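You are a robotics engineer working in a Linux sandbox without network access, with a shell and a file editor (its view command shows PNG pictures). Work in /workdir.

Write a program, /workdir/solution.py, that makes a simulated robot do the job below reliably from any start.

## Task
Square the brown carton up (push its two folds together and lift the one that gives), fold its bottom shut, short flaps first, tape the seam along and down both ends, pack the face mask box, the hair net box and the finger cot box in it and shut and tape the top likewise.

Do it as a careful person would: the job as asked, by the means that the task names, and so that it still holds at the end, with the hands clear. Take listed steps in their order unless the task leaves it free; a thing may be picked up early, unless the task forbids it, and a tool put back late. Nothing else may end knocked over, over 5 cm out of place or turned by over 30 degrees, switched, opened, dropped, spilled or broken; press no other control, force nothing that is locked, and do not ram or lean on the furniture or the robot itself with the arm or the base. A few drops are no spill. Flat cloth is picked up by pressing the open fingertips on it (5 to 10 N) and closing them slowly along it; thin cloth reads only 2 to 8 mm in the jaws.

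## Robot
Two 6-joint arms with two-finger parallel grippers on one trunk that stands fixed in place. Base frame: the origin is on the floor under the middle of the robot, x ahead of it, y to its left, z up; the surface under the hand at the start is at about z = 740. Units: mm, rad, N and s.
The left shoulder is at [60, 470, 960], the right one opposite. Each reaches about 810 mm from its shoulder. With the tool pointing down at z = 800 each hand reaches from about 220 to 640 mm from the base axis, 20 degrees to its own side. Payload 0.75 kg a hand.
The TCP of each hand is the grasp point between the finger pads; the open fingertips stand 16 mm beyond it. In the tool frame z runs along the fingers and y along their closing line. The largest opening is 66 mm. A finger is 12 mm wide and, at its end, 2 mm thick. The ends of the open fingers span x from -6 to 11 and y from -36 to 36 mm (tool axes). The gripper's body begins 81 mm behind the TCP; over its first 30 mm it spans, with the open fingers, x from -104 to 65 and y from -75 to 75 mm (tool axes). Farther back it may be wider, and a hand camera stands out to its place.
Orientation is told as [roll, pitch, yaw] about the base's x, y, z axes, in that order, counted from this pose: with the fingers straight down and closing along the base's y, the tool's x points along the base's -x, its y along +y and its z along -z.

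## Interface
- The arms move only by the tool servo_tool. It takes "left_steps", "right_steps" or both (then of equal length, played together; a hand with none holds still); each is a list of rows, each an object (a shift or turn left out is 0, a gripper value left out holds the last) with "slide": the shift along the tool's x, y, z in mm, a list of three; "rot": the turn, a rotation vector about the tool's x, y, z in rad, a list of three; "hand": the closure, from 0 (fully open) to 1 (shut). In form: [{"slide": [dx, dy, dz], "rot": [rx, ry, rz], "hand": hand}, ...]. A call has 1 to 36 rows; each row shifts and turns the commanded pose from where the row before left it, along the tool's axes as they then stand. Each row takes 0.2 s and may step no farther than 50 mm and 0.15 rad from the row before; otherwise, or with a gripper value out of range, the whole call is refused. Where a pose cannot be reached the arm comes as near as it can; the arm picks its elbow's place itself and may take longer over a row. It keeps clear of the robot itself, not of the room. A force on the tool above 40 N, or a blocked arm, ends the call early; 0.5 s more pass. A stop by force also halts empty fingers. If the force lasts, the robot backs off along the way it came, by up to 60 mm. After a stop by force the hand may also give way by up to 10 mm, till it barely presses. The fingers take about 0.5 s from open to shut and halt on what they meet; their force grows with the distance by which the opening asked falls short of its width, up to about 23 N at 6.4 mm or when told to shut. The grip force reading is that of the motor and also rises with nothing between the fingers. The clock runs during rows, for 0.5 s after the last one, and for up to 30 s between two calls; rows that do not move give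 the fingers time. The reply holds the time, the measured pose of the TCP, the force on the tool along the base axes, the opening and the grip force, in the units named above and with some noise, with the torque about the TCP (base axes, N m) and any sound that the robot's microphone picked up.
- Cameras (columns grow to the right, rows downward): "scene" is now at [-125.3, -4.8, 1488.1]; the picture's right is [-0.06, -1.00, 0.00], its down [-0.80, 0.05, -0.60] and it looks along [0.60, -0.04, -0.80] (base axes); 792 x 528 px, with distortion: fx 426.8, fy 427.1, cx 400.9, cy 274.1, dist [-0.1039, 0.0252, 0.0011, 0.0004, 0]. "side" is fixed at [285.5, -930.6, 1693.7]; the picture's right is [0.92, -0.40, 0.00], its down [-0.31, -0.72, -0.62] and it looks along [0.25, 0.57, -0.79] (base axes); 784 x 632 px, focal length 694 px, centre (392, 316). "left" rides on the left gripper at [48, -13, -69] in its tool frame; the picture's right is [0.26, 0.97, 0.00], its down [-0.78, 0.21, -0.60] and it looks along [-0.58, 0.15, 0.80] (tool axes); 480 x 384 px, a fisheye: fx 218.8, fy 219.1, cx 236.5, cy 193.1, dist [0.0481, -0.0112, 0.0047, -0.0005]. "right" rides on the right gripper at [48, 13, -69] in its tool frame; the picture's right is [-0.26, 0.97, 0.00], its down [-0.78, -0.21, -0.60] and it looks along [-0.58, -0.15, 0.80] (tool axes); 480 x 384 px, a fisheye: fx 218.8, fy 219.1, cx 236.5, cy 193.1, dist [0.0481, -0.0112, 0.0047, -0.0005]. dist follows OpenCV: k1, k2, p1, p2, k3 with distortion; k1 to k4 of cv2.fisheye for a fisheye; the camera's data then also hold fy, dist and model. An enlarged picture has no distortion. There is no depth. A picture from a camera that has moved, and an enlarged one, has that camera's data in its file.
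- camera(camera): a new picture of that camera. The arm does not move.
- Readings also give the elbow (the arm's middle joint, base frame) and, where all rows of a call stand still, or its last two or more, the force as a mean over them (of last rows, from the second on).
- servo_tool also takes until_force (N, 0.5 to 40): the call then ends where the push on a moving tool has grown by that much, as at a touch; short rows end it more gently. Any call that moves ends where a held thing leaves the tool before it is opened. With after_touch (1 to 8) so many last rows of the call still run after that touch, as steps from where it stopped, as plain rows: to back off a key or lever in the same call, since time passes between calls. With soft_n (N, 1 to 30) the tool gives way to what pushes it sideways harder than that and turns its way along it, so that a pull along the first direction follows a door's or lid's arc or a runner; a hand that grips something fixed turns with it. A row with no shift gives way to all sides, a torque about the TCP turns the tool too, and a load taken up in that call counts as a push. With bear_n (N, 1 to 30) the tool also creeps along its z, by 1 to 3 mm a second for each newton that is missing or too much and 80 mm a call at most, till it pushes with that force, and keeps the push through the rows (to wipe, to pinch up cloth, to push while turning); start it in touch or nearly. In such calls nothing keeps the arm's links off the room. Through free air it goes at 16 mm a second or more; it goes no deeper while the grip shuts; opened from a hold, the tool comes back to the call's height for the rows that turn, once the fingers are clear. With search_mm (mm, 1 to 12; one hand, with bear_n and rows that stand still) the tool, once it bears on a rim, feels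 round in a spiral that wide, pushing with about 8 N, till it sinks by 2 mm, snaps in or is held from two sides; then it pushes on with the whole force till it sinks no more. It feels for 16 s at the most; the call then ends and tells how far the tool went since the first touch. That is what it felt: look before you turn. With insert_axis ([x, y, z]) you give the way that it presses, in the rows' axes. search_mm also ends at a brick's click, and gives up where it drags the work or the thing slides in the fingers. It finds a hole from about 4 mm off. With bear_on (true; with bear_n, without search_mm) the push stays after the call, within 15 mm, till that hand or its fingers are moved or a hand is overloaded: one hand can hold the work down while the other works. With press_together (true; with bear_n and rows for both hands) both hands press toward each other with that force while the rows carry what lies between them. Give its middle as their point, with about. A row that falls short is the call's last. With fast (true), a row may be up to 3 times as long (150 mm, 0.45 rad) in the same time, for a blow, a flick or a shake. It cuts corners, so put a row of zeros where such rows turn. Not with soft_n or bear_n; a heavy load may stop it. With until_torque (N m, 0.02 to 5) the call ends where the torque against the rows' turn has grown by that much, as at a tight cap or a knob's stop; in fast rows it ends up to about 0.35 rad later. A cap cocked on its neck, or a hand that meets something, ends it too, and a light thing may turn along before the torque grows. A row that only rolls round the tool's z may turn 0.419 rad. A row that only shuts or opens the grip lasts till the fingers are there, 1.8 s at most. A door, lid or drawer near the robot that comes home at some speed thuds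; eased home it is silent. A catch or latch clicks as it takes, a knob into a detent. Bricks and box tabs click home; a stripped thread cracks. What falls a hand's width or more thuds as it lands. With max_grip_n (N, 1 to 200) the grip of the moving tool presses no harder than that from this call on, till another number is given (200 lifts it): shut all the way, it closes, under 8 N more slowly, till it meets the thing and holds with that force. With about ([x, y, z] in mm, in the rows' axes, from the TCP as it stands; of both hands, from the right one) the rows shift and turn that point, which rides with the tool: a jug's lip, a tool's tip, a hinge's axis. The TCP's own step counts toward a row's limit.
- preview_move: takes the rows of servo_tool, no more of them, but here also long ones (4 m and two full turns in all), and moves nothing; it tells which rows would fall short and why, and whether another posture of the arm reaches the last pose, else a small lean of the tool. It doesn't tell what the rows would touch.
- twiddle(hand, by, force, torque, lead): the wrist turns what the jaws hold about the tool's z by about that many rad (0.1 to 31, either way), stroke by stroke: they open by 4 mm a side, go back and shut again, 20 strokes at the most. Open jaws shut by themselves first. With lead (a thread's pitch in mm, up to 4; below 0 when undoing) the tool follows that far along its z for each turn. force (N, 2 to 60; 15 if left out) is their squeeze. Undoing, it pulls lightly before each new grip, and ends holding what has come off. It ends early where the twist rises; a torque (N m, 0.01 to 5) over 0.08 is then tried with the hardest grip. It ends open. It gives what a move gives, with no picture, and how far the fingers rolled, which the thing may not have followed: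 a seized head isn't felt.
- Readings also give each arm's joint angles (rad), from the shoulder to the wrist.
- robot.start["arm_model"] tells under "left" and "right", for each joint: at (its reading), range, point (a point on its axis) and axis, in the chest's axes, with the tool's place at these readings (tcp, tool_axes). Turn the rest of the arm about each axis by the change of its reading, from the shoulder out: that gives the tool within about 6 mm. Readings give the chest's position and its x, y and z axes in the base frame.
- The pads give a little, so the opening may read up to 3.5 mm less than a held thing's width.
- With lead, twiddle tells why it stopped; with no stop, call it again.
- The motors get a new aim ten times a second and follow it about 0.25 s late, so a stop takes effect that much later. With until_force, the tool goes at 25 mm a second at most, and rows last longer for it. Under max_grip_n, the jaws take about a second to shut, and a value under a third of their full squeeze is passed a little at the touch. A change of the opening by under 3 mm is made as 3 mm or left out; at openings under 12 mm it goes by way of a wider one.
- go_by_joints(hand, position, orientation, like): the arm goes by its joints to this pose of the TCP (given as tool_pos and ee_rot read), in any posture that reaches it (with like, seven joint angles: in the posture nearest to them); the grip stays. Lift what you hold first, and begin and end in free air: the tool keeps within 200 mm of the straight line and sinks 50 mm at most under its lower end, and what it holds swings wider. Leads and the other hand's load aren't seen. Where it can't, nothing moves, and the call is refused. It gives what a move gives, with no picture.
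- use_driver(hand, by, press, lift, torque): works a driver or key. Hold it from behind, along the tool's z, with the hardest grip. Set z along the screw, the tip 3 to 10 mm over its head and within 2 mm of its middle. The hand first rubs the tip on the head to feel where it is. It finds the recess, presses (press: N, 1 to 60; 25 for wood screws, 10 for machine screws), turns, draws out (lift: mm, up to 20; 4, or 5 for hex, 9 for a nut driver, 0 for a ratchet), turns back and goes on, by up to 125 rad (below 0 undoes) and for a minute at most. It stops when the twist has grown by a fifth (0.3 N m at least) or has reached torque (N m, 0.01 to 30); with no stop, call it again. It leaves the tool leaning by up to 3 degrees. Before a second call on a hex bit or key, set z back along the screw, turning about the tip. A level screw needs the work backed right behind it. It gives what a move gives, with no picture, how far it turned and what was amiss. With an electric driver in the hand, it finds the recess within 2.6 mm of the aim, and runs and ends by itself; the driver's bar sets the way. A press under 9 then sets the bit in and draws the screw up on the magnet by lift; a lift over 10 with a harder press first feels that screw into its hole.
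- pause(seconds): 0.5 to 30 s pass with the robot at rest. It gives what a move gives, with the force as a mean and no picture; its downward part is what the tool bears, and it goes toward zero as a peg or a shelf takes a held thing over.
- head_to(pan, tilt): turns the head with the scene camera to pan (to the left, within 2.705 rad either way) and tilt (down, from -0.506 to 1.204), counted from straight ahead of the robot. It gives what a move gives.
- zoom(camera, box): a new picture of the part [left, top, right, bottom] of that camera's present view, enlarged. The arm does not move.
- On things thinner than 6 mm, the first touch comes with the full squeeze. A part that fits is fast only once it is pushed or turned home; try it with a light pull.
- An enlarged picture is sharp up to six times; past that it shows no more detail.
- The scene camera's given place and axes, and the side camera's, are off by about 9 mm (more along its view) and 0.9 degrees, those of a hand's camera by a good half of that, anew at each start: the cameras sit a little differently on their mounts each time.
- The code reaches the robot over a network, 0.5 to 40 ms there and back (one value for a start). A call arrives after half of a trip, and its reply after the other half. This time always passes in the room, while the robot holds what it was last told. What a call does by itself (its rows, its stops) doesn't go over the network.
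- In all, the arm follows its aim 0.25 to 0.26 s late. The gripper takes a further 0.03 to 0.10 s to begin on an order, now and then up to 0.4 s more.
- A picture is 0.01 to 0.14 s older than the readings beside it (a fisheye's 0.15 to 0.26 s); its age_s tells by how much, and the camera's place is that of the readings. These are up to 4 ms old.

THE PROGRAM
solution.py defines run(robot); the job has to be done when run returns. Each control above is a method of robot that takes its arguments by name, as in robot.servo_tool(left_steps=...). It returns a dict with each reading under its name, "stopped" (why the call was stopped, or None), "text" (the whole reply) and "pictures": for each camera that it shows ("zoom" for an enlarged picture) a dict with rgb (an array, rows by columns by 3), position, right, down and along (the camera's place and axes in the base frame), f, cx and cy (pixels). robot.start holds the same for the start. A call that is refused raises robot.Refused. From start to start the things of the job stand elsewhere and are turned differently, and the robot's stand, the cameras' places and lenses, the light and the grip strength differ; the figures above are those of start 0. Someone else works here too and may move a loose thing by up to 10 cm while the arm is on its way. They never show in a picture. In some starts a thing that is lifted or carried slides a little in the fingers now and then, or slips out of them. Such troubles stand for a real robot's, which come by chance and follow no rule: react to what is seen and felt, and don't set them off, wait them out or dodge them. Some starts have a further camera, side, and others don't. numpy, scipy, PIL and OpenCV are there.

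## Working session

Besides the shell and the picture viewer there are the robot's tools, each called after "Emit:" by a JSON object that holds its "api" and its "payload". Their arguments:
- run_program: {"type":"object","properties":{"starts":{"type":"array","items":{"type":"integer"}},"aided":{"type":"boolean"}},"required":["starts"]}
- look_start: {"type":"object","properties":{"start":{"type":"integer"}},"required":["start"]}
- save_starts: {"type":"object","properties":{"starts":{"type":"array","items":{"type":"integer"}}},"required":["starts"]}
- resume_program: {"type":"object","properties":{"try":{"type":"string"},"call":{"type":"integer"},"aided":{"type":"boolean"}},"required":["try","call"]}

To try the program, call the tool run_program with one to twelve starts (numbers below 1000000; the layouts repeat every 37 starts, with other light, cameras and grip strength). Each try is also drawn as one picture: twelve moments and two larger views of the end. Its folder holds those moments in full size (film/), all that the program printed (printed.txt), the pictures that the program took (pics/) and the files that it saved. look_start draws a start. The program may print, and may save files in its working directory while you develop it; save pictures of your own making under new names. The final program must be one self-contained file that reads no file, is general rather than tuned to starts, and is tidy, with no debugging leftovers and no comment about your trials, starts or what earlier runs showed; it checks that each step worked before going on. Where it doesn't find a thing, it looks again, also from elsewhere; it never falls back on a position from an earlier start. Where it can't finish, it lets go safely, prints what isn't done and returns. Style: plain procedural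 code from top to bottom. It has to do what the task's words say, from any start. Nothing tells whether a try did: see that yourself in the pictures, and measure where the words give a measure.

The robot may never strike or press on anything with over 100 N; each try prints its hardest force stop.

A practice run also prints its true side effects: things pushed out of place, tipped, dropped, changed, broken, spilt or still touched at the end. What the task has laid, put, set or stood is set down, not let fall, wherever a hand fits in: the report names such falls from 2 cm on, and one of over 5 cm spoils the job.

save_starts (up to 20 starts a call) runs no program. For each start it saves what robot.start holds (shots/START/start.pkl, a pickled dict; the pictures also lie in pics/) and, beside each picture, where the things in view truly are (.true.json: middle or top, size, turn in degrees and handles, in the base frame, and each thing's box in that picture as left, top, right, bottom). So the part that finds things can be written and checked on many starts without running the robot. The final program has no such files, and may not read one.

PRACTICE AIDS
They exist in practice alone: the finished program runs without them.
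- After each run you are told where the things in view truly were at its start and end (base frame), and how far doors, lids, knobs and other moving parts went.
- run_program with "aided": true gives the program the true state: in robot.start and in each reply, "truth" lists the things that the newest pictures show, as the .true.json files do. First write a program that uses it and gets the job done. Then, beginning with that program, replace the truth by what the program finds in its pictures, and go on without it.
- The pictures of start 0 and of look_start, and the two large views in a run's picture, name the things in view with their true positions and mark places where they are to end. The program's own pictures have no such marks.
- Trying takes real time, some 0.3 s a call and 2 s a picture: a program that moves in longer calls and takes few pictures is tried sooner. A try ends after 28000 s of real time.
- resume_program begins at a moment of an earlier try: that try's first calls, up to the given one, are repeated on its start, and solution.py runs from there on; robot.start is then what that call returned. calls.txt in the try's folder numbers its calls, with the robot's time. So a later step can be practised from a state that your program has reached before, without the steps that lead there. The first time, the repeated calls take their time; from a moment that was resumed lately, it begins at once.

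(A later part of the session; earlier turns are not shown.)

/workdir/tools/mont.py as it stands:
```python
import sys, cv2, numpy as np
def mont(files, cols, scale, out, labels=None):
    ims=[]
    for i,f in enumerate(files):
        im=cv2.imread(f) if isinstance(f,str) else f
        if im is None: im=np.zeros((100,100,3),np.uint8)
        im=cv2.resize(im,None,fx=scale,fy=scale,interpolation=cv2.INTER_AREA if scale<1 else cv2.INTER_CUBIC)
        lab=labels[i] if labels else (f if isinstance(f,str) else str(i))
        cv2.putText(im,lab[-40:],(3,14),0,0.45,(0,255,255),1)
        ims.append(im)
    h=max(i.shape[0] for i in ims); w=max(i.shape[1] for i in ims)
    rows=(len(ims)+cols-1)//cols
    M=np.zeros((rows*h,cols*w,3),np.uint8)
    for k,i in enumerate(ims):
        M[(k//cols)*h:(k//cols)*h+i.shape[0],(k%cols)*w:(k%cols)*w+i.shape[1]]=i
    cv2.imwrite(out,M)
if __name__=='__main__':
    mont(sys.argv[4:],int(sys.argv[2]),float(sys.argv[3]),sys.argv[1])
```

Emit:
{"api": "run_program", "payload": {"starts": [0], "aided": true}}

```text
start 0: the program ran to its end; ended at 15 s after 17 calls; force stops 0; side effects: none; picture: runs/004_start0/film.png
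truly, at the start (base frame, mm): face mask box middle [514.0, 204.0, 765.0], turned -106.0 degrees; brown carton inside top [358.0, -85.0, 828.0], turned -90.0 degrees; hair net box middle [429.0, 228.0, 763.0], turned -106.0 degrees; finger cot box middle [346.0, 251.0, 761.0], turned -106.0 degrees; brown carton left bottom flap middle [313.0, -50.0, 749.0], turned to 0.0 degrees (shut 90.0, open 0.0); brown carton front bottom flap middle [309.0, -85.0, 742.0], turned to 0.0 degrees (shut 90.0, open 0.0); brown carton left wall middle [403.0, -50.0, 749.0], turned to 2.0 degrees (shut 90.0, open 0.0); order tray middle [429.0, 228.0, 745.0], turned -106.0 degrees; brown carton back bottom flap middle [309.0, -255.0, 752.0], turned to 0.0 degrees (shut 90.0, open 0.0); brown carton back wall middle [403.0, -255.0, 752.0], turned to 178.0 degrees (shut 90.0, open 0.0); brown carton right bottom flap middle [313.0, -290.0, 745.0], turned to -0.0 degrees (shut 90.0, open 0.0); brown carton left top flap middle [493.0, -50.0, 749.0], turned to 0.0 degrees (shut 90.0, open 0.0); brown carton front top flap middle [497.0, -85.0, 742.0], turned to 0.0 degrees (shut 90.0, open 0.0); brown carton right wall middle [403.0, -290.0, 745.0], turned to 2.0 degrees (shut 90.0, open 0.0); brown carton back top flap middle [497.0, -255.0, 752.0], turned to 0.0 degrees (shut 90.0, open 0.0); brown carton right top flap middle [493.0, -290.0, 745.0], turned to -0.0 degrees (shut 90.0, open 0.0)
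truly, at the end (base frame, mm): face mask box middle [514.0, 204.0, 765.0], turned -106.0 degrees; brown carton inside top [358.0, -85.0, 828.0], turned -90.0 degrees; hair net box middle [429.0, 228.0, 763.0], turned -106.0 degrees; finger cot box middle [346.0, 251.0, 761.0], turned -106.0 degrees; brown carton left bottom flap middle [313.0, -50.0, 749.0], turned to 0.0 degrees (shut 90.0, open 0.0); brown carton front bottom flap middle [309.0, -85.0, 742.0], turned to 0.0 degrees (shut 90.0, open 0.0); brown carton left wall middle [403.0, -50.0, 749.0], turned to 2.0 degrees (shut 90.0, open 0.0); order tray middle [429.0, 228.0, 745.0], turned -106.0 degrees; brown carton back bottom flap middle [309.0, -255.0, 752.0], turned to 0.0 degrees (shut 90.0, open 0.0); brown carton back wall middle [403.0, -255.0, 752.0], turned to 178.0 degrees (shut 90.0, open 0.0); brown carton right bottom flap middle [313.0, -290.0, 745.0], turned to -0.0 degrees (shut 90.0, open 0.0); brown carton left top flap middle [493.0, -50.0, 749.0], turned to 0.0 degrees (shut 90.0, open 0.0); brown carton front top flap middle [497.0, -85.0, 742.0], turned to 0.0 degrees (shut 90.0, open 0.0); brown carton right wall middle [403.0, -290.0, 745.0], turned to 2.0 degrees (shut 90.0, open 0.0); brown carton back top flap middle [497.0, -255.0, 752.0], turned to 0.0 degrees (shut 90.0, open 0.0); brown carton right top flap middle [493.0, -290.0, 745.0], turned to -0.0 degrees (shut 90.0, open 0.0)
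truly, parts that move: brown carton left bottom flap turns from 90 (shut) to 0 (open) degrees: 0 at the start, 0 to 0 on the way, 0 at the end; brown carton front bottom flap turns from 90 (shut) to 0 (open) degrees: 0 at the start, 0 to 0 on the way, 0 at the end; brown carton left wall turns from 90 (shut) to 0 (open) degrees: 2 at the start, 2 to 2 on the way, 2 at the end; brown carton back bottom flap turns from 90 (shut) to 0 (open) degrees: 0 at the start, 0 to 0 on the way, 0 at the end; brown carton back wall turns from 90 (shut) to 0 (open) degrees: 178 at the start, 178 to 178 on the way, 178 at the end; brown carton right bottom flap turns from 90 (shut) to 0 (open) degrees: -0 at the start, -0 to -0 on the way, -0 at the end; brown carton left top flap turns from 90 (shut) to 0 (open) degrees: 0 at the start, 0 to 0 on the way, 0 at the end; brown carton front top flap turns from 90 (shut) to 0 (open) degrees: 0 at the start, 0 to 0 on the way, 0 at the end
49.0], 'now': 0.0, 'shut_open': [90.0, 0.0]}, {'name': 'brown carton front bottom flap', 'centre': [309.0, -85.0, 742.0], 'handles': [[274.0, -46.0, 742.0]], 'moves': 'turns', 'axis': [0.0, 1.0, 0.0], 'pivot': [352.0, -85.0, 742.0], 'now': 0.0, 'shut_open': [90.0, 0.0]}, {'name': 'brown carton left wall', 'centre': [403.0, -50.0, 749.0], 'moves': 'turns', 'axis': [-1.0, 0.0, 0.0], 'pivot': [403.0, -135.0, 750.0], 'now': 2.0, 'shut_open': [90.0, 0.0]}, {'name': 'order tray', 'centre': [429.0, 228.0, 745.0], 'size': [170.0, 290.0, 11.0], 'yaw': -106.0, 'tilt': 0, 'foot_top_z': [740.0, 751.0]}, {'name': 'brown carton back bottom flap', 'centre': [309.0, -255.0, 752.0], 'handles': [[274.0, -294.0, 752.0]], 'moves': 'turns', 'axis': [0.0, -1.0, 0.0], 'pivot': [352.0, -255.0, 752.0], 'now': 0.0, 'shut_open': [90.0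, 0.0]}, {'name': 'brown carton back wall', 'centre': [403.0, -255.0, 752.0], 'moves': 'turns', 'axis': [-1.0, 0.0, 0.0], 'pivot': [403.0, -375.0, 750.0], 'now': 178.0, 'shut_open': [90.0, 0.0]}, {'name': 'brown carton right bottom flap', 'centre': [313.0, -290.0, 745.0], 'handles': [[278.0, -263.0, 744.0]], 'moves': 'turns', 'axis': [0.0, 1.0, -0.03], 'pivot': [356.0, -290.0, 745.0], 'now': -0.0, 'shut_open': [90.0, 0.0]}, {'name': 'brown carton left top flap', 'centre': [493.0, -50.0, 749.0], 'handles': [[528.0, -50.0, 749.0]], 'moves': 'turns', 'axis': [0.0, 1.0, -0.03], 'pivot': [450.0, -50.0, 749.0], 'now': 0.0, 'shut_open': [90.0, 0.0]}, {'name': 'brown carton front top flap', 'centre': [497.0, -85.0, 742.0], 'handles': [[532.0, -85.0, 742.0]], 'moves': 'turns', 'axis': [0.0, -1.0, 0.0], 'pivot': [454.0, -85.0, 742.0], 'now': 0.0, 'shut_open': [90.0, 0.0]}, {'name': 'brown carton right wall', 'centre': [403.0, -290.0, 745.0], 'moves': 'turns', 'axis': [-1.0, 0.0, 0.0], 'pivot': [403.0, -205.0, 743.0], 'now': 2.0, 'shut_open': [90.0, 0.0]}, {'name': 'brown carton back top flap', 'centre': [497.0, -255.0, 752.0], 'handles': [[532.0, -255.0, 752.0]], 'moves': 'turns', 'axis': [0.0, 1.0, 0.0], 'pivot': [454.0, -255.0, 752.0], 'now': 0.0, 'shut_open': [90.0, 0.0]}, {'name': 'brown carton right top flap', 'centre': [493.0, -290.0, 745.0], 'handles': [[528.0, -290.0, 745.0]], 'moves': 'turns', 'axis': [0.0, -1.0, 0.03], 'pivot': [450.0, -290.0, 745.0], 'now': -0.0, 'shut_open': [90.0, 0.0]}], 'pictures': {}}
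head 15.1 [275.4, -86.2, 1057.2] [-0.016, 0.01, 0.009] [-3.4, -5.9, -3.4] [1.059, 0.298, 0.0, 1.18, 0.002, 1.682, 1.049] None []
0.9020004272460938
```

```bash
cd /workdir; cut -c1-420 runs/004_start0/printed.txt; ls runs/004_start0/pics
```

```text
start 0.0 [276.6, -84.2, 1055.7] [-0.018, 0.01, 0.007] [-0.6, 0.3, -0.6] [1.059, 0.309, 0.0, 1.169, 0.002, 1.684, 1.051] None ['scene', 'right', 'left', 'side']
zero 0.8 [276.4, -84.6, 1055.7] [-0.021, 0.012, 0.007] [-1.2, -1.4, -0.9] [1.059, 0.309, 0.0, 1.169, 0.002, 1.688, 1.051] None []
t: 0.8
left_tool_pos: [306.0, 179.0, 1062.0]
left_ee_rot: [0.012, 0.01, -0.003]
left_wrist_force: [1.0, -0.9, 1.4]
left_mean force: [1.53, -1.36, 1.38]
left_ft_torque: [0.03, 0.1, 0.01]
left_grip_width: 65.9
left_grasp_force: 0.0
left_joint angles: [0.869, 0.084, 0.0, 1.461, 0.0, 1.614, 0.866]
left_elbow: [115.1, 405.0, 1254.1]
right_tool_pos: [276.4, -84.6, 1055.7]
right_ee_rot: [-0.021, 0.012, 0.007]
right_wrist_force: [-1.2, -1.4, -0.9]
right_mean force: [-0.49, -1.06, -0.89]
right_ft_torque: [0.1, -0.03, -0.01]
right_grip_width: 65.9
right_grasp_force: 0.0
right_joint angles: [1.059, 0.309, 0.0, 1.169, 0.002, 1.688, 1.051]
right_elbow: [133.0, -341.0, 1227.8]
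right joints allow a turn about the tool's z of: [1.92, -4.014]
chest position: [-0.1, -0.0, 960.1]
chest axes: [[1.0, 0.0, 0.0], [0.0, 1.0, 0.0], [0.0, 0.0, 1.0]]
head pan, tilt: [-0.059, 0.923]
0.528557300567627 ['stopped', 'text', 't', 'left_tool_pos', 'left_ee_rot', 'left_wrist_force', 'left_mean force', 'left_ft_torque', 'left_grip_width', 'left_grasp_force', 'left_joint angles', 'left_elbow', 'right_tool_pos', 'right_ee_rot', 'right_wrist_force', 'right_mean force', 'right_ft_torque', 'right_grip_width', 'right_grasp_force', 'right_joint angles', 'right_elbow', "right joints allow a turn about the tool'
zero 1.5 [276.4, -84.6, 1055.7] [-0.021, 0.012, 0.007] [-0.9, -2.1, -1.6] [1.059, 0.309, 0.0, 1.169, 0.002, 1.688, 1.051] None []
x+100,y-200 3.0 [379.8, -281.8, 1055.5] [-0.012, 0.021, 0.0] [5.8, 3.0, 2.3] [0.532, 0.054, 0.0, 1.52, 0.0, 1.592, 0.531] None []
1.4854788780212402
zero 4.1 [379.6, -281.8, 1055.5] [-0.012, 0.021, 0.002] [4.5, 2.6, 2.7] [0.532, 0.054, 0.0, 1.52, 0.0, 1.592, 0.529] None []
zero 5.2 [379.5, -281.9, 1055.5] [-0.012, 0.021, 0.002] [5.1, 3.4, 1.8] [0.532, 0.054, 0.0, 1.52, 0.0, 1.592, 0.529] None []
z-2 5.9 [379.1, -281.9, 1053.4] [-0.012, 0.021, 0.002] [5.0, 3.1, 2.0] [0.532, 0.052, 0.0, 1.529, 0.0, 1.585, 0.529] None []
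z-2 6.6 [379.0, -282.2, 1052.0] [-0.012, 0.021, 0.002] [4.9, 3.7, 2.2] [0.532, 0.052, 0.0, 1.534, 0.0, 1.581, 0.529] None []
z-2 7.3 [378.9, -282.3, 1049.6] [-0.013, 0.021, 0.004] [5.2, 3.7, 2.5] [0.532, 0.052, 0.0, 1.541, 0.0, 1.573, 0.527] None []
z-2 8.1 [379.0, -282.4, 1047.4] [-0.013, 0.021, 0.004] [5.0, 3.7, 2.6] [0.532, 0.052, 0.0, 1.55, 0.0, 1.564, 0.527] None []
z+2 8.8 [378.6, -282.7, 1047.4] [-0.012, 0.023, 0.003] [3.5, 3.1, 0.1] [0.532, 0.052, 0.0, 1.55, 0.0, 1.566, 0.527] None []
z+2 9.5 [377.4, -283.2, 1047.5] [-0.016, 0.028, 0.004] [0.8, 1.9, -1.2] [0.532, 0.052, 0.0, 1.55, 0.0, 1.573, 0.527] None []
z+2 10.2 [376.4, -283.7, 1048.3] [-0.019, 0.033, 0.003] [-0.4, 0.4, -2.5] [0.532, 0.051, 0.0, 1.548, 0.0, 1.581, 0.527] None []
z+2 10.9 [376.3, -283.8, 1050.1] [-0.019, 0.033, 0.003] [-0.5, 0.4, -3.4] [0.532, 0.051, 0.0, 1.543, 0.0, 1.587, 0.525] None []
back 12.4 [274.8, -87.1, 1056.6] [-0.017, 0.012, 0.011] [-3.2, -5.8, -3.5] [1.059, 0.297, 0.0, 1.185, 0.003, 1.681, 1.047] None []
pause 13.9 [275.4, -86.3, 1057.1] [-0.016, 0.01, 0.009] [-3.4, -6.2, -2.7] [1.059, 0.298, 0.0, 1.18, 0.002, 1.682, 1.049] None []
7.827117443084717
{'stopped': None, 'text': 'right hand would fall short: row 1, 2 (row 1: the arm is stretched; short by 263.0 mm and 0.0 rad; no clear posture reaches the last pose from here)', 'right hand would fall short': 'row 1, 2 (row 1: the arm is stretched; short by 263.0 mm and 0.0 rad; no clear posture reaches the last pose from here)', 'truth': [{'name': 'face mask box', 'centre': [514.0, 204.0, 765.0], 'size': [115.0, 52.
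head 15.1 [275.4, -86.2, 1057.2] [-0.016, 0.01, 0.009] [-3.4, -5.9, -3.4] [1.059, 0.298, 0.0, 1.18, 0.002, 1.682, 1.049] None []
0.9020004272460938
000_left.json
000_left.png
000_right.json
000_right.png
000_scene.json
000_scene.png
000_side.json
000_side.png
```

```bash
cd /workdir; cat > dev/base.py <<'E'
import math
import numpy as np
import cv2
from scipy.spatial.transform import Rotation
from scipy.optimize import least_squares

S = {}
HANDS = ('left', 'right')
DOWN = np.diag([-1.0, 1.0, -1.0])
X, Y, Z = np.eye(3)
SIDE = {'left': 1.0, 'right': -1.0}
LIMITS = np.array([[-3.054, 3.054], [-1.815, 1.221], [0.035, 3.106], [-3.054, 3.054], [-1.832, 2.199], [-3.054, 3.054]])


def vec(*a):
    return np.array(a, float)


def unit(v):
    v = np.asarray(v, float)
    return v / np.linalg.norm(v)


def turn(axis, deg):
    return Rotation.from_rotvec(unit(axis) * math.radians(deg)).as_matrix()


def rotm(v):
    return Rotation.from_rotvec(v).as_matrix()


def rotv(R):
    return Rotation.from_matrix(R).as_rotvec()


def frame(z, y=None, x=None):
    """Tool axes with the fingers along z, and y or x as near to the given direction as can be."""
    z = unit(z)
    if y is not None:
        x = unit(np.cross(y, z))
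    else:
        x = unit(x - z * np.dot(x, z))
    return np.column_stack([x, np.cross(z, x), z])


def arm_points(hand, q):
    """Shoulder, elbow, wrist, TCP and tool axes for six joint readings."""
    s = -SIDE[hand]
    sh = vec(60, 470 * SIDE[hand], 960)
    R = rotm(Z * s * q[0]) @ rotm(Y * q[1])
    el = sh + R @ vec(59.55, 0, 300)
    R = R @ rotm(Y * (q[2] - math.pi / 2))
    wr = el + R @ vec(300, 0, 0)
    R = R @ rotm(X * s * q[3]) @ rotm(Y * q[4]) @ rotm(X * s * q[5])
    T = np.column_stack([-R[:, 2], R[:, 1], R[:, 0]])
    return sh, el, wr, wr + 199.8 * T[:, 2], T


def arm_joints(hand, p, R, like=None):
    """Joint readings for a pose (elbow up), or None where it is out of reach."""
    s = -SIDE[hand]
    w = p - 199.8 * R[:, 2] - vec(60, 470 * SIDE[hand], 960)
    az, r = math.atan2(w[1], w[0]), math.hypot(w[0], w[1])
    d, a = np.linalg.norm(w), 305.85
    if not 60 < d < a + 300:
        return None
    lean = math.atan2(r, w[2]) - math.acos((a * a + d * d - 300 ** 2) / (2 * a * d))
    bend = math.pi - math.acos((a * a + 300 ** 2 - d * d) / (2 * a * 300))
    q1, q2 = lean - 0.19595, bend + 0.19595
    M = (rotm(Z * az) @ rotm(Y * (q1 + q2 - math.pi / 2))).T @ np.column_stack([R[:, 2], R[:, 1], -R[:, 0]])
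    both = []
    for k in (1, -1):
        q4 = k * math.acos(np.clip(M[0, 0], -1, 1))
        both.append(vec(s * az, q1, q2, s * math.atan2(k * M[1, 0], -k * M[2, 0]), q4, s * math.atan2(k * M[0, 1], k * M[0, 2])))
    if like is None:
        return both[0]
    return min(both, key=lambda q: np.abs(q - like).sum())


def take(reply):
    S['last'] = reply
    log_reply(reply)
    return reply


def pose(hand):
    r = S['last']
    return np.array(r[hand + '_tool_pos'], float), Rotation.from_euler('xyz', r[hand + '_ee_rot']).as_matrix() @ DOWN


def joints(hand):
    return np.delete(np.array(S['last'][hand + '_joint angles'], float), 2)


def force(hand):
    r = S['last']
    return np.array(r.get(hand + '_mean force', r[hand + '_wrist_force']), float)


def width(hand):
    return S['last'][hand + '_grip_width']


def begin(robot):
    S['robot'] = robot
    S['last'] = robot.start
    S['aim'] = {h: pose(h) for h in HANDS}


def between(a, b, t):
    return a[0] + (b[0] - a[0]) * t, a[1] @ rotm(rotv(a[1].T @ b[1]) * t)


def rows_needed(a, b, step, spin):
    return max(1, math.ceil(max(np.linalg.norm(b[0] - a[0]) / step, np.linalg.norm(rotv(a[1].T @ b[1])) / spin) - 1e-6))


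def move(left=None, right=None, step=40, spin=0.14, grip=None, rest=0, **options):
    """Takes the hands through lists of poses (p, R), in step with each other."""
    ways = {h: list(w) for h, w in (('left', left), ('right', right)) if w is not None}
    legs = max(len(w) for w in ways.values())
    at = {h: S['aim'][h] for h in ways}
    dense = {h: [] for h in ways}
    for k in range(legs):
        to = {h: w[min(k, len(w) - 1)] for h, w in ways.items()}
        n = max(rows_needed(at[h], to[h], step, spin) for h in ways)
        for h in ways:
            dense[h] += [between(at[h], to[h], (i + 1) / n) for i in range(n)]
        at = to
    for h in ways:
        dense[h] += [dense[h][-1]] * rest
    total = len(next(iter(dense.values())))
    size = math.ceil(total / math.ceil(total / 36))
    for first in range(0, total, size):
        steps = {}
        for h in ways:
            p, R = S['aim'][h]
            rows = []
            for p2, R2 in dense[h][first:first + size]:
                rows.append({'slide': [float(v) for v in R.T @ (p2 - p)], 'rot': [float(v) for v in rotv(R.T @ R2)]})
                p, R = p2, R2
            if grip and h in grip and first == 0:
                rows[0]['hand'] = float(np.clip(1 - grip[h] / 66, 0, 1))
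            steps[h + '_steps'] = rows
            S['aim'][h] = (p, R)
        reply = take(S['robot'].servo_tool(**steps, **options))
        if reply['stopped']:
            for h in ways:
                S['aim'][h] = pose(h)
            return reply['stopped']
    return None


def go(hand, *poses, grip=None, **options):
    return move(**{hand: poses}, grip=None if grip is None else {hand: grip}, **options)


def jaws(hand, opening, **options):
    return go(hand, S['aim'][hand], grip=opening, **options)


def project(pic, P):
    """Pixels of base-frame points in a picture."""
    d = (np.asarray(P, float) - pic['position']) @ np.array([pic['right'], pic['down'], pic['along']]).T
    k = pic.get('dist')
    if pic.get('model') == 'fisheye':
        r = np.hypot(d[..., 0], d[..., 1]) + 1e-9
        t = np.arctan2(r, d[..., 2])
        s = t * (1 + k[0] * t ** 2 + k[1] * t ** 4 + k[2] * t ** 6 + k[3] * t ** 8) / r
        x, y = d[..., 0] * s, d[..., 1] * s
    else:
        x, y = d[..., 0] / d[..., 2], d[..., 1] / d[..., 2]
        if k is not None:
            r2 = x * x + y * y
            s = 1 + k[0] * r2 + k[1] * r2 ** 2 + k[4] * r2 ** 3
            x, y = x * s + 2 * k[2] * x * y + k[3] * (r2 + 2 * x * x), y * s + k[2] * (r2 + 2 * y * y) + 2 * k[3] * x * y
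    return np.stack([pic['cx'] + pic['f'] * x, pic['cy'] + pic.get('fy', pic['f']) * y], -1)


def rays(pic, uv):
    """Unit directions, in the base frame, of pixels."""
    uv = np.asarray(uv, float)
    flat = uv.reshape(-1, 1, 2)
    K = np.array([[pic['f'], 0, pic['cx']], [0, pic.get('fy', pic['f']), pic['cy']], [0, 0, 1]])
    if pic.get('model') == 'fisheye':
        xy = cv2.fisheye.undistortPoints(flat, K, np.array(pic['dist'], float))
    else:
        xy = cv2.undistortPoints(flat, K, np.array(pic.get('dist', np.zeros(5)), float))
    d = np.column_stack([xy.reshape(-1, 2), np.ones(len(flat))]) @ np.array([pic['right'], pic['down'], pic['along']])
    return (d / np.linalg.norm(d, axis=1, keepdims=True)).reshape(uv.shape[:-1] + (3,))


def on_level(pic, uv, z):
    d = rays(pic, uv)
    return pic['position'] + d * ((z - pic['position'][2]) / d[..., 2:])

E
cat > dev/dbg.py <<'E'
import pickle, os
LOG = []


def log_reply(r):
    S['n'] = S.get('n', 0) + 1
    LOG.append(({k: v for k, v in r.items() if k != 'pictures'}, dict(S['aim'])))
    if r.get('stopped'):
        print('STOP', S['n'], r['stopped'])
    for k in r:
        if 'sound' in k or 'short' in k:
            print('NOTE', S['n'], k, r[k])


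def snap(cam, box=None):
    r = take(S['robot'].camera(camera=cam) if box is None else S['robot'].zoom(camera=cam, box=[int(v) for v in box]))
    return r['pictures'][cam if box is None else 'zoom']


def truth(name=None):
    t = {x['name'].replace('brown carton ', ''): x for x in S['last'].get('truth', [])}
    return t if name is None else t.get(name)


def angles():
    t = truth()
    return ' '.join('%s=%.0f' % (''.join(w[0] for w in n.split()[:2]), x['now']) for n, x in t.items() if 'now' in x)


def st(tag, hands=HANDS):
    out = '%d %s' % (S.get('n', 0), tag)
    for h in hands:
        p, R = pose(h)
        out += ' | %s p%s e%s r%s F%s w%.0f' % (h[0], np.round(p).astype(int), np.round(p - S['aim'][h][0]).astype(int), np.round(np.degrees(rotv(R @ S['aim'][h][1].T)), 1), np.round(force(h)).astype(int), width(h))
    print(out)


def save_log():
    pickle.dump(LOG, open('log.pkl', 'wb'))

E
cat > mk.sh <<'E'
#!/bin/bash
cd /workdir; cat dev/base.py dev/dbg.py "$@" > solution.py; python3 -m py_compile solution.py
E
chmod +x mk.sh
cat > dev/e1.py <<'E'
def run(robot):
    begin(robot)
    g = vec(373, -550, 769)
    # gun close-ups from above and from the side
    go('right', (vec(470, -540, 930), DOWN))
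    snap('right'); snap('right', [160, 60, 320, 188])
    go('right', (vec(500, -530, 850), DOWN))
    p = snap('right')
    u = project(p, vec(515, -540, 780)); snap('right', [u[0]-70, u[1]-56, u[0]+70, u[1]+56])
    R = frame(vec(0.0, -0.7, -1), x=vec(0, 1, 0))
    go('right', (vec(480, -480, 900), R))
    go('right', (vec(500, -470, 830), R))
    p = snap('right')
    u = project(p, vec(505, -540, 770)); snap('right', [u[0]-70, u[1]-56, u[0]+70, u[1]+56])
    st('a')
    go('right', (vec(430, -400, 950), DOWN))
    p = snap('side')
    u = project(p, pose('right')[0] + vec(0, 0, 80)); snap('side', [u[0]-130, u[1]-105, u[0]+130, u[1]+105])
    u = project(p, vec(505, -540, 770)); snap('side', [u[0]-60, u[1]-48, u[0]+60, u[1]+48])
    go('right', (vec(330, -100, 950), frame(vec(0, 1, -0.3), y=vec(0,0,1))))
    p = snap('scene')
    u = project(p, pose('right')[0] + vec(0, -90, 30)); snap('scene', [u[0]-135, u[1]-90, u[0]+135, u[1]+90])
    st('b')
    save_log()
E
./mk.sh dev/e1.py
python3 - <<'E'
import pickle,numpy as np
from solution import *
for i in (0,4,9):
    s=pickle.load(open(f'shots/{i}/start.pkl','rb')); S['last']=s
    for h in HANDS:
        q=joints(h); a=arm_points(h,q); p,R=pose(h)
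        print(np.round(a[3]-p,1),np.round(np.degrees(rotv(a[4].T@R)),2),np.round(arm_joints(h,p,R)-q,3))
E
```

```text
[-0.1  0.2  0.1] [0.02 0.01 0.01] [ 0.     0.001 -0.     0.    -0.    -0.   ]
[-0.2  0.3  0. ] [ 0.07 -0.11  0.07] [ 0.    -0.     0.001 -0.002 -0.     0.001]
[-0.5 -0.1 -0.2] [ 0.07 -0.09 -0.04] [-0.     0.001 -0.002  0.002  0.    -0.   ]
[-0.1  0.   0.2] [0.06 0.03 0.11] [ 0.     0.001 -0.    -0.001  0.001  0.002]
[ 0.1 -0.2  0. ] [-0.02 -0.03 -0.11] [ 0.    -0.001  0.001 -0.001 -0.     0.002]
[-0.2 -0.2 -0.1] [-0.04 -0.05  0.11] [ 0.     0.    -0.001 -0.    -0.001  0.002]
```

Emit:
{"api": "run_program", "payload": {"starts": [9], "aided": true}}

```text
start 9: the program crashed; ended at 8 s after 10 calls; force stops 0; side effects: none; picture: runs/005_start9/film.png
truly, at the start (base frame, mm): brown carton middle [353.0, -135.0, 742.0], turned -90.0 degrees; face mask box middle [252.0, 187.0, 765.0], turned 87.0 degrees; brown carton inside top [308.0, -135.0, 828.0], turned -90.0 degrees; hair net box middle [340.0, 183.0, 763.0], turned 87.0 degrees; finger cot box middle [426.0, 179.0, 761.0], turned 87.0 degrees; brown carton back wall middle [353.0, -305.0, 752.0], turned to 178.0 degrees (shut 90.0, open 0.0); brown carton left wall middle [353.0, -100.0, 749.0], turned to 2.0 degrees (shut 90.0, open 0.0); brown carton front top flap middle [447.0, -135.0, 742.0], turned to 0.0 degrees (shut 90.0, open 0.0); brown carton back top flap middle [447.0, -305.0, 752.0], turned to 0.0 degrees (shut 90.0, open 0.0); brown carton left top flap middle [443.0, -100.0, 749.0], turned to 0.0 degrees (shut 90.0, open 0.0); brown carton front bottom flap middle [259.0, -135.0, 742.0], turned to 0.0 degrees (shut 90.0, open 0.0); brown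 carton back bottom flap middle [259.0, -305.0, 752.0], turned to 0.0 degrees (shut 90.0, open 0.0); brown carton left bottom flap middle [263.0, -100.0, 749.0], turned to 0.0 degrees (shut 90.0, open 0.0); order tray middle [340.0, 183.0, 745.0], turned 87.0 degrees; red tape gun middle [373.0, -550.0, 769.0], turned 0.0 degrees
truly, at the end (base frame, mm): brown carton middle [353.0, -135.0, 742.0], turned -90.0 degrees; face mask box middle [252.0, 187.0, 765.0], turned 87.0 degrees; brown carton inside top [308.0, -135.0, 828.0], turned -90.0 degrees; hair net box middle [340.0, 183.0, 763.0], turned 87.0 degrees; finger cot box middle [426.0, 179.0, 761.0], turned 87.0 degrees; red tape gun middle [373.0, -550.0, 769.0], turned 0.0 degrees; brown carton back top flap middle [447.0, -305.0, 752.0], turned to 0.0 degrees (shut 90.0, open 0.0); brown carton back wall middle [353.0, -305.0, 752.0], turned to 178.0 degrees (shut 90.0, open 0.0); brown carton back bottom flap middle [259.0, -305.0, 752.0], turned to 0.0 degrees (shut 90.0, open 0.0); brown carton front top flap middle [447.0, -135.0, 742.0], turned to 0.0 degrees (shut 90.0, open 0.0); order tray middle [340.0, 183.0, 745.0], turned 87.0 degrees; carton leaflet middle [825.0, -630.0, 873.0], turned -90.0 degrees; brown carton left bottom flap middle [263.0, -100.0, 749.0], turned to 0.0 degrees (shut 90.0, open 0.0); brown carton left top flap middle [443.0, -100.0, 749.0], turned to 0.0 degrees (shut 90.0, open 0.0); brown carton left wall middle [353.0, -100.0, 749.0], turned to 2.0 degrees (shut 90.0, open 0.0); brown carton front bottom flap middle [259.0, -135.0, 742.0], turned to 0.0 degrees (shut 90.0, open 0.0)
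truly, parts that move: brown carton back wall turns from 90 (shut) to 0 (open) degrees: 178 at the start, 178 to 178 on the way, 178 at the end; brown carton left wall turns from 90 (shut) to 0 (open) degrees: 2 at the start, 2 to 2 on the way, 2 at the end; brown carton front top flap turns from 90 (shut) to 0 (open) degrees: 0 at the start, 0 to 0 on the way, 0 at the end; brown carton back top flap turns from 90 (shut) to 0 (open) degrees: 0 at the start, 0 to 0 on the way, 0 at the end; brown carton left top flap turns from 90 (shut) to 0 (open) degrees: 0 at the start, 0 to 0 on the way, 0 at the end; brown carton front bottom flap turns from 90 (shut) to 0 (open) degrees: 0 at the start, 0 to 0 on the way, 0 at the end; brown carton back bottom flap turns from 90 (shut) to 0 (open) degrees: 0 at the start, 0 to 0 on the way, 0 at the end; brown carton left bottom flap turns from 90 (shut) to 0 (open) degrees: 0 at the start, 0 to 0 on the way, 0 at the end
Traceback (most recent call last):
  File "solution.py", line 251, in run
    st('a')
    ~~^^^^^
  File "solution.py", line 229, in st
    p, R = pose(h)
           ~~~~^^^
  File "solution.py", line 88, in pose
    return np.array(r[hand + '_tool_pos'], float), Rotation.from_euler('xyz', r[hand + '_ee_rot']).as_matrix() @ DOWN
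                    ~^^^^^^^^^^^^^^^^^^^^
KeyError: 'left_tool_pos'
```

```bash
cd /workdir; python3 - <<'E'
import re
s=open('dev/base.py').read()
s=s.replace("""    S['last'] = reply
    log_reply""","""    if 'left_tool_pos' in reply:
        S['last'] = reply
    log_reply""")
open('dev/base.py','w').write(s)
s=open('dev/dbg.py').read()
s=s.replace("S['last'].get('truth', [])","S.get('truth', [])").replace("    if r.get('stopped'):","    S['truth'] = r.get('truth', [])\n    if r.get('stopped'):")
open('dev/dbg.py','w').write(s)
E
ls runs/005_start9/pics/*.png; python3 tools/mont.py view/m.png 3 1.3 $(ls runs/005_start9/pics/*.png | tail -6)
```

```text
runs/005_start9/pics/000_left.png
runs/005_start9/pics/000_right.png
runs/005_start9/pics/000_scene.png
runs/005_start9/pics/000_side.png
runs/005_start9/pics/002_right.png
runs/005_start9/pics/003_zoom.png
runs/005_start9/pics/005_right.png
runs/005_start9/pics/006_zoom.png
runs/005_start9/pics/010_right.png
runs/005_start9/pics/011_zoom.png
```

View /workdir/view/m.png

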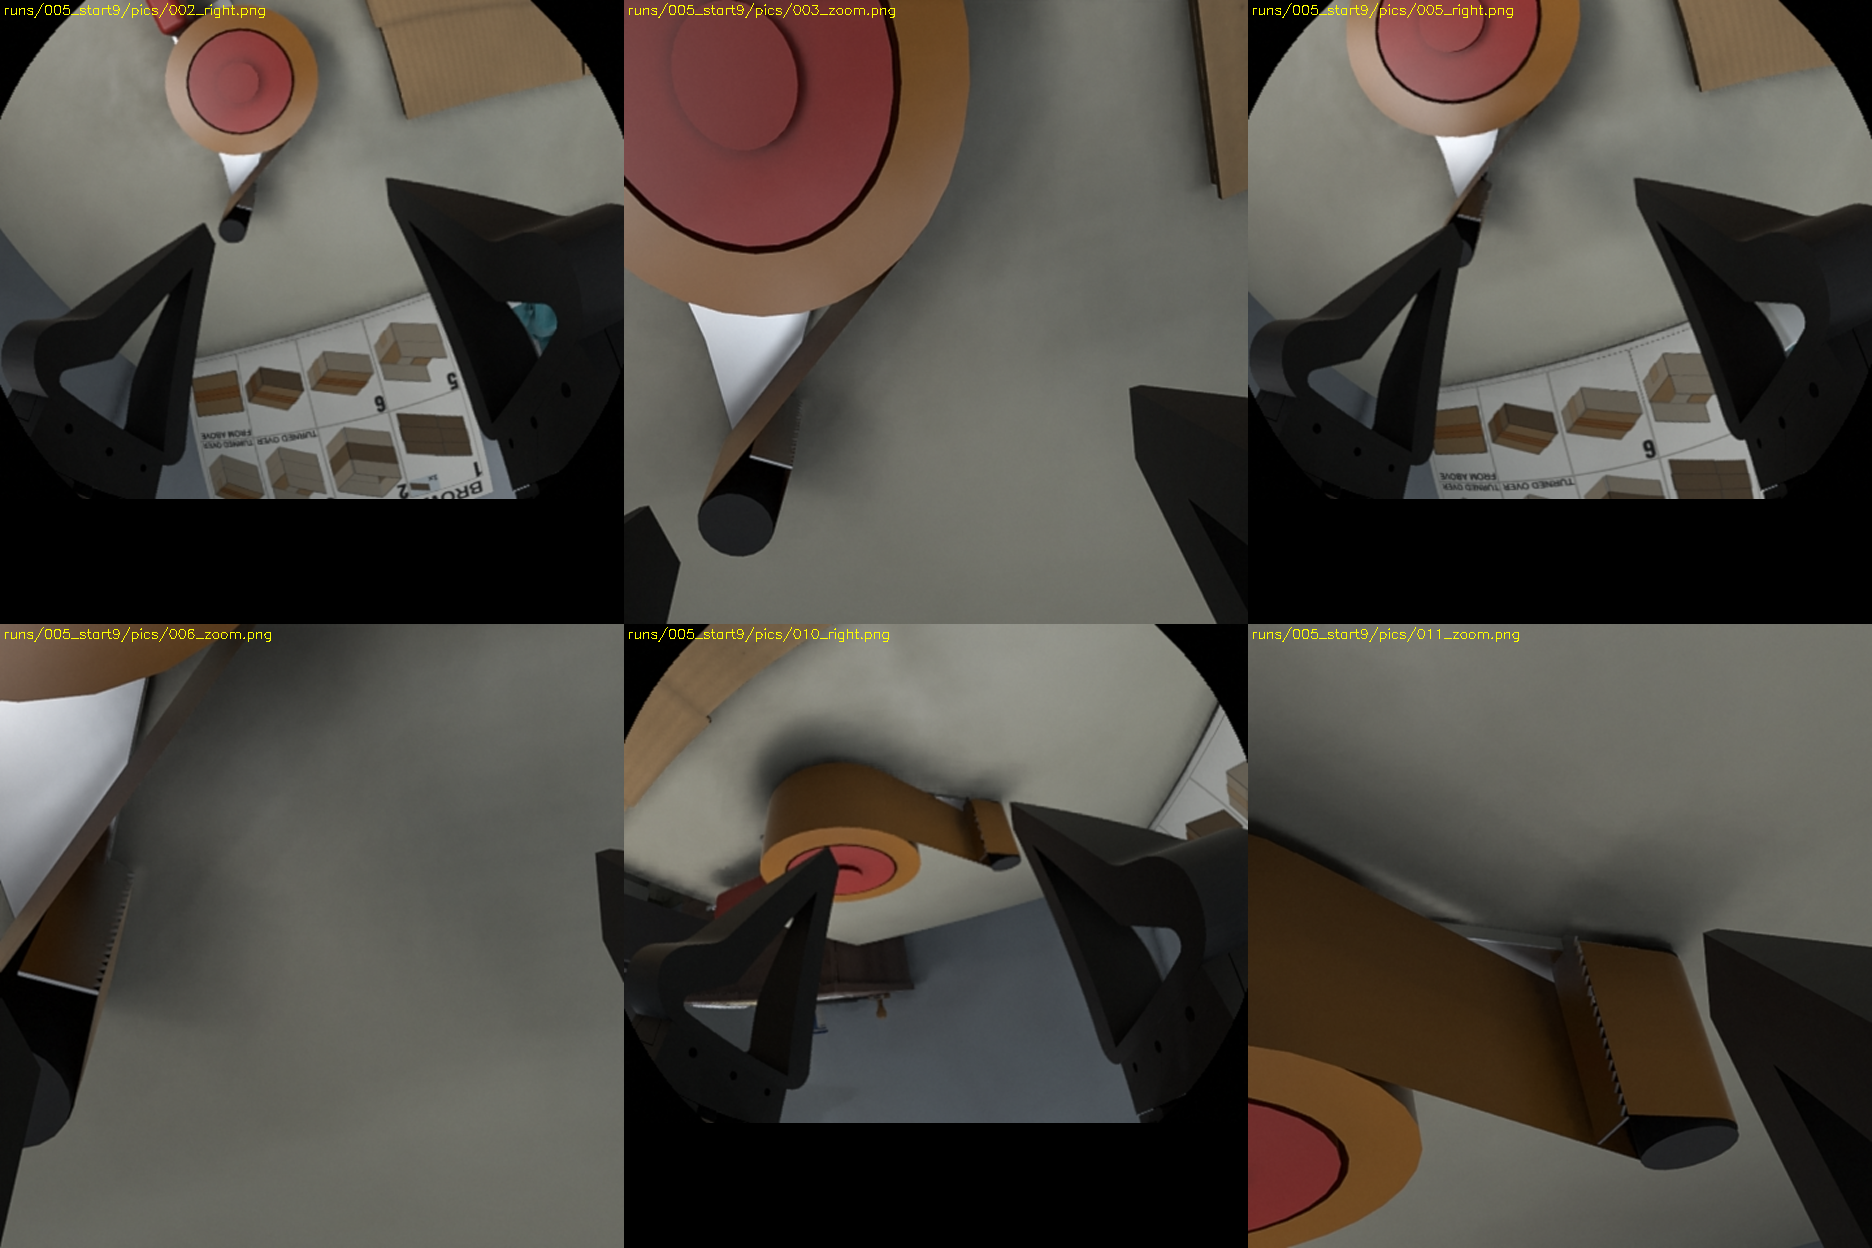

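```bash
cd /workdir; cat > tools/pic.py <<'E'
import json, cv2, numpy as np, sys
sys.path.insert(0,'/workdir')
exec(open('/workdir/dev/base.py').read())
def load(f):
    p=json.load(open(f.replace('.png','.json')))
    for k in ('position','right','down','along','dist'):
        if k in p: p[k]=np.array(p[k],float)
    p['rgb']=cv2.imread(f)[:,:,::-1].copy()
    return p
def rect(p,o,u,v,su,sv,res=0.4,grid=20):
    a=np.arange(su[0],su[1],res); b=np.arange(sv[1],sv[0],-res)
    P=np.asarray(o,float)+a[None,:,None]*np.asarray(u,float)+b[:,None,None]*np.asarray(v,float)
    m=project(p,P).astype(np.float32)
    im=cv2.remap(p['rgb'][:,:,::-1].copy(),m[...,0],m[...,1],cv2.INTER_CUBIC)
    if grid:
        ov=im.copy()
        for g in range(int(np.ceil(su[0]/grid))*grid,int(su[1]),grid):
            x=int((g-su[0])/res); cv2.line(ov,(x,0),(x,im.shape[0]),(0,255,0),1); cv2.putText(im,str(g),(x+2,12),0,0.35,(0,255,255),1); cv2.putText(ov,str(g),(x+2,12),0,0.35,(0,255,255),1)
        for g in range(int(np.ceil(sv[0]/grid))*grid,int(sv[1]),grid):
            y=int((sv[1]-g)/res); cv2.line(ov,(0,y),(im.shape[1],y),(0,255,0),1); cv2.putText(im,str(g),(2,y-2),0,0.35,(0,255,255),1); cv2.putText(ov,str(g),(2,y-2),0,0.35,(0,255,255),1)
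        im=cv2.addWeighted(im,0.7,ov,0.3,0)
    return im
E
python3 - <<'E'
from tools.pic import *
p=load('runs/003_start0/pics/002_zoom.png')
for n,uv,z in [('hub',(446,226),795),('knob',(446,220),798),('roller',(718,251),794),('bladetip',(669,213),794),('bladeroot',(662,240),794),('h0',(58,440),782),('h1',(345,335),782),('plate1',(287,310),742),('plate2',(328,415),742),('plate3',(615,330),742),('plate4',(690,320),742)]:
    print(n,on_level(p,uv,z).round(1))
o=on_level(p,(446,226),795); 
h0=on_level(p,(58,440),782);h1=on_level(p,(345,335),782)
u=unit(h1-h0); v=np.cross(Z,u); print(u)
cv2.imwrite('view/m.png',np.vstack([rect(p,o,u,v,(-200,140),(-70,70),0.3,10),rect(p,o-Z*13,u,v,(-200,140),(-50,20),0.3,10)]))
E
```

```text
hub [ 453.4 -487.1  795. ]
knob [ 454.  -485.9  798. ]
roller [ 558.3 -545.2  794. ]
bladetip [ 546.8 -520.   794. ]
bladeroot [ 538.1 -530.7  794. ]
h0 [ 267.8 -508.2  782. ]
h1 [ 395.5 -511.7  782. ]
plate1 [ 380.5 -471.4  742. ]
plate2 [ 379.8 -525.9  742. ]
plate3 [ 513.4 -539.7  742. ]
plate4 [ 546.7 -548.8  742. ]
[ 0.99960579 -0.0280762   0.        ]
```

View /workdir/view/m.png

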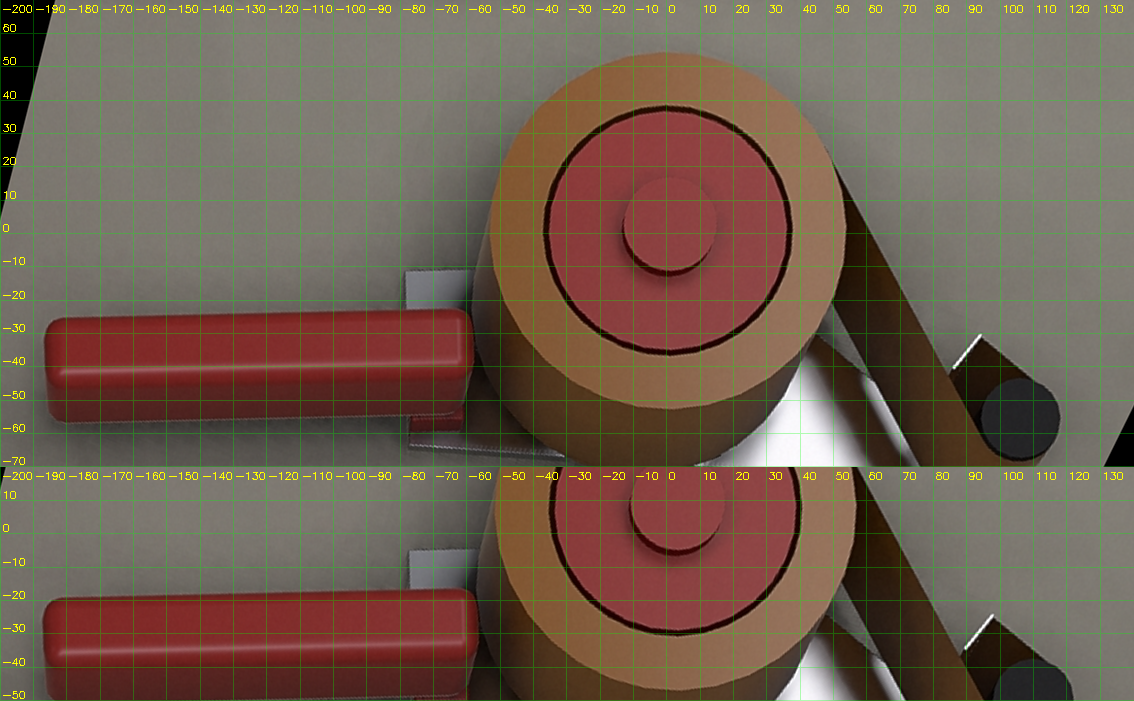

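```bash
cd /workdir
cat > dev/e1.py <<'E'
def run(robot):
    begin(robot)
    cam = robot.start['pictures']['scene']
    c = vec(330, -130, 1000)
    d = unit(c - cam['position'])
    def shot():
        p, R = pose('right')
        u = project(cam, p - 110 * R[:, 2]); snap('scene', [u[0]-150, u[1]-100, u[0]+150, u[1]+100])
        st('b', ['right'])
    take(robot.head_to(pan=-0.1, tilt=0.8))
    cam = snap('scene')
    go('left', (vec(300, 400, 1000), DOWN))
    z = unit(np.cross(d, X)); z = z * np.sign(z[1])
    z = unit(Y - d * d[1])
    R = frame(z, x=-d)
    go('right', (c + 110 * z, R)); shot()
    go('right', (c + 110 * z, R @ turn(Z, 90))); shot()
    jaws('right', 0); shot()
    go('right', (c + 110 * z, R)); shot()
    save_log()
E
./mk.sh dev/e1.py
```

```text
(no output)
```

Emit:
{"api": "run_program", "payload": {"starts": [1]}}

```text
start 1: the program ran to its end; ended at 14 s after 11 calls; force stops 0; side effects: none; picture: runs/006_start1/film.png
truly, at the start (base frame, mm): brown carton middle [382.0, -240.0, 742.0], turned -41.0 degrees; face mask box middle [482.0, 40.0, 765.0], turned -126.0 degrees; brown carton inside top [352.0, -273.0, 828.0], turned -41.0 degrees; hair net box middle [411.0, 92.0, 763.0], turned -126.0 degrees; finger cot box middle [342.0, 143.0, 761.0], turned -126.0 degrees; brown carton front bottom flap middle [320.0, -310.0, 742.0], turned to 0.0 degrees (shut 90.0, open 0.0); brown carton left bottom flap middle [296.0, -284.0, 749.0], turned to 0.0 degrees (shut 90.0, open 0.0); brown carton left wall middle [355.0, -216.0, 749.0], turned to 2.0 degrees (shut 90.0, open 0.0); brown carton back bottom flap middle [448.0, -422.0, 752.0], turned to 0.0 degrees (shut 90.0, open 0.0); order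 tray middle [411.0, 92.0, 745.0], turned -126.0 degrees; brown carton back wall middle [510.0, -352.0, 752.0], turned to 178.0 degrees (shut 90.0, open 0.0); brown carton right bottom flap middle [477.0, -442.0, 745.0], turned to -0.0 degrees (shut 90.0, open 0.0); brown carton left top flap middle [415.0, -149.0, 749.0], turned to 0.0 degrees (shut 90.0, open 0.0); brown carton front top flap middle [444.0, -169.0, 742.0], turned to 0.0 degrees (shut 90.0, open 0.0); brown carton back top flap middle [571.0, -281.0, 752.0], turned to 0.0 degrees (shut 90.0, open 0.0); red tape gun middle [376.0, -584.0, 769.0], turned -19.0 degrees
truly, at the end (base frame, mm): brown carton middle [382.0, -240.0, 742.0], turned -41.0 degrees; face mask box middle [482.0, 40.0, 765.0], turned -126.0 degrees; brown carton inside top [352.0, -273.0, 828.0], turned -41.0 degrees; hair net box middle [411.0, 92.0, 763.0], turned -126.0 degrees; finger cot box middle [342.0, 143.0, 761.0], turned -126.0 degrees; order tray middle [411.0, 92.0, 745.0], turned -126.0 degrees; brown carton left top flap middle [415.0, -149.0, 749.0], turned to 0.0 degrees (shut 90.0, open 0.0); brown carton front top flap middle [444.0, -169.0, 742.0], turned to 0.0 degrees (shut 90.0, open 0.0); brown carton left wall middle [355.0, -216.0, 749.0], turned to 2.0 degrees (shut 90.0, open 0.0); brown carton left bottom flap middle [296.0, -284.0, 749.0], turned to 0.0 degrees (shut 90.0, open 0.0); brown carton front bottom flap middle [320.0, -310.0, 742.0], turned to 0.0 degrees (shut 90.0, open 0.0); brown carton back top flap middle [571.0, -281.0, 752.0], turned to 0.0 degrees (shut 90.0, open 0.0); brown carton back wall middle [510.0, -352.0, 752.0], turned to 178.0 degrees (shut 90.0, open 0.0)
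truly, parts that move: brown carton front bottom flap turns from 90 (shut) to 0 (open) degrees: 0 at the start, 0 to 0 on the way, 0 at the end; brown carton left bottom flap turns from 90 (shut) to 0 (open) degrees: 0 at the start, 0 to 0 on the way, 0 at the end; brown carton left wall turns from 90 (shut) to 0 (open) degrees: 2 at the start, 2 to 2 on the way, 2 at the end; brown carton back bottom flap turns from 90 (shut) to 0 (open) degrees: 0 at the start, 0 to 0 on the way, 0 at the end; brown carton back wall turns from 90 (shut) to 0 (open) degrees: 178 at the start, 178 to 178 on the way, 178 at the end; brown carton right bottom flap turns from 90 (shut) to 0 (open) degrees: -0 at the start, -0 to -0 on the way, -0 at the end; brown carton left top flap turns from 90 (shut) to 0 (open) degrees: 0 at the start, 0 to 0 on the way, 0 at the end; brown carton front top flap turns from 90 (shut) to 0 (open) degrees: 0 at the start, 0 to 0 on the way, 0 at the end
5 b | r p[341 -22 991] e[0 0 3] r[-0.6 -0.9  0.2] F[1 0 2] w66
7 b | r p[343 -21 989] e[2 0 1] r[-0.3 -1.2 -0. ] F[1 0 2] w66
9 b | r p[342 -21 988] e[2 0 0] r[-0.5 -0.6 -0.1] F[0 0 1] w0
11 b | r p[342 -21 988] e[1 0 0] r[-0.4  0.2 -0.1] F[ 1 -1  1] w0
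```

```bash
cd /workdir; ls runs/006_start1; python3 - <<'E'
from tools.pic import *
import pickle,glob
L=pickle.load(open('runs/006_start1/log.pkl','rb'))
fs=sorted(glob.glob('runs/006_start1/pics/*zoom.png')); print(fs)
ims=[]
for f in fs:
    n=int(f.split('/')[-1][:3])
    S['last']=[l[0] for l in L[:n] if 'left_tool_pos' in l[0]][-1]
    p,R=pose('right'); pic=load(f)
    pic['rgb']=(255*(pic['rgb']/255.)**0.55).astype(np.uint8)
    d=unit(p-pic['position'])
    v=R[:,1] if abs(R[:,0]@d)>0.7 else R[:,0]
    ims.append(rect(pic,p,R[:,2],v,(-260,40),(-125,125),0.45,20))
cv2.imwrite('view/m.png',np.vstack([np.hstack(ims[:2]),np.hstack(ims[2:])]))
E
```

```text
calls.txt
film
film.png
log.pkl
pics
printed.txt
solution.py
['runs/006_start1/pics/006_zoom.png', 'runs/006_start1/pics/008_zoom.png', 'runs/006_start1/pics/010_zoom.png', 'runs/006_start1/pics/013_zoom.png']
```

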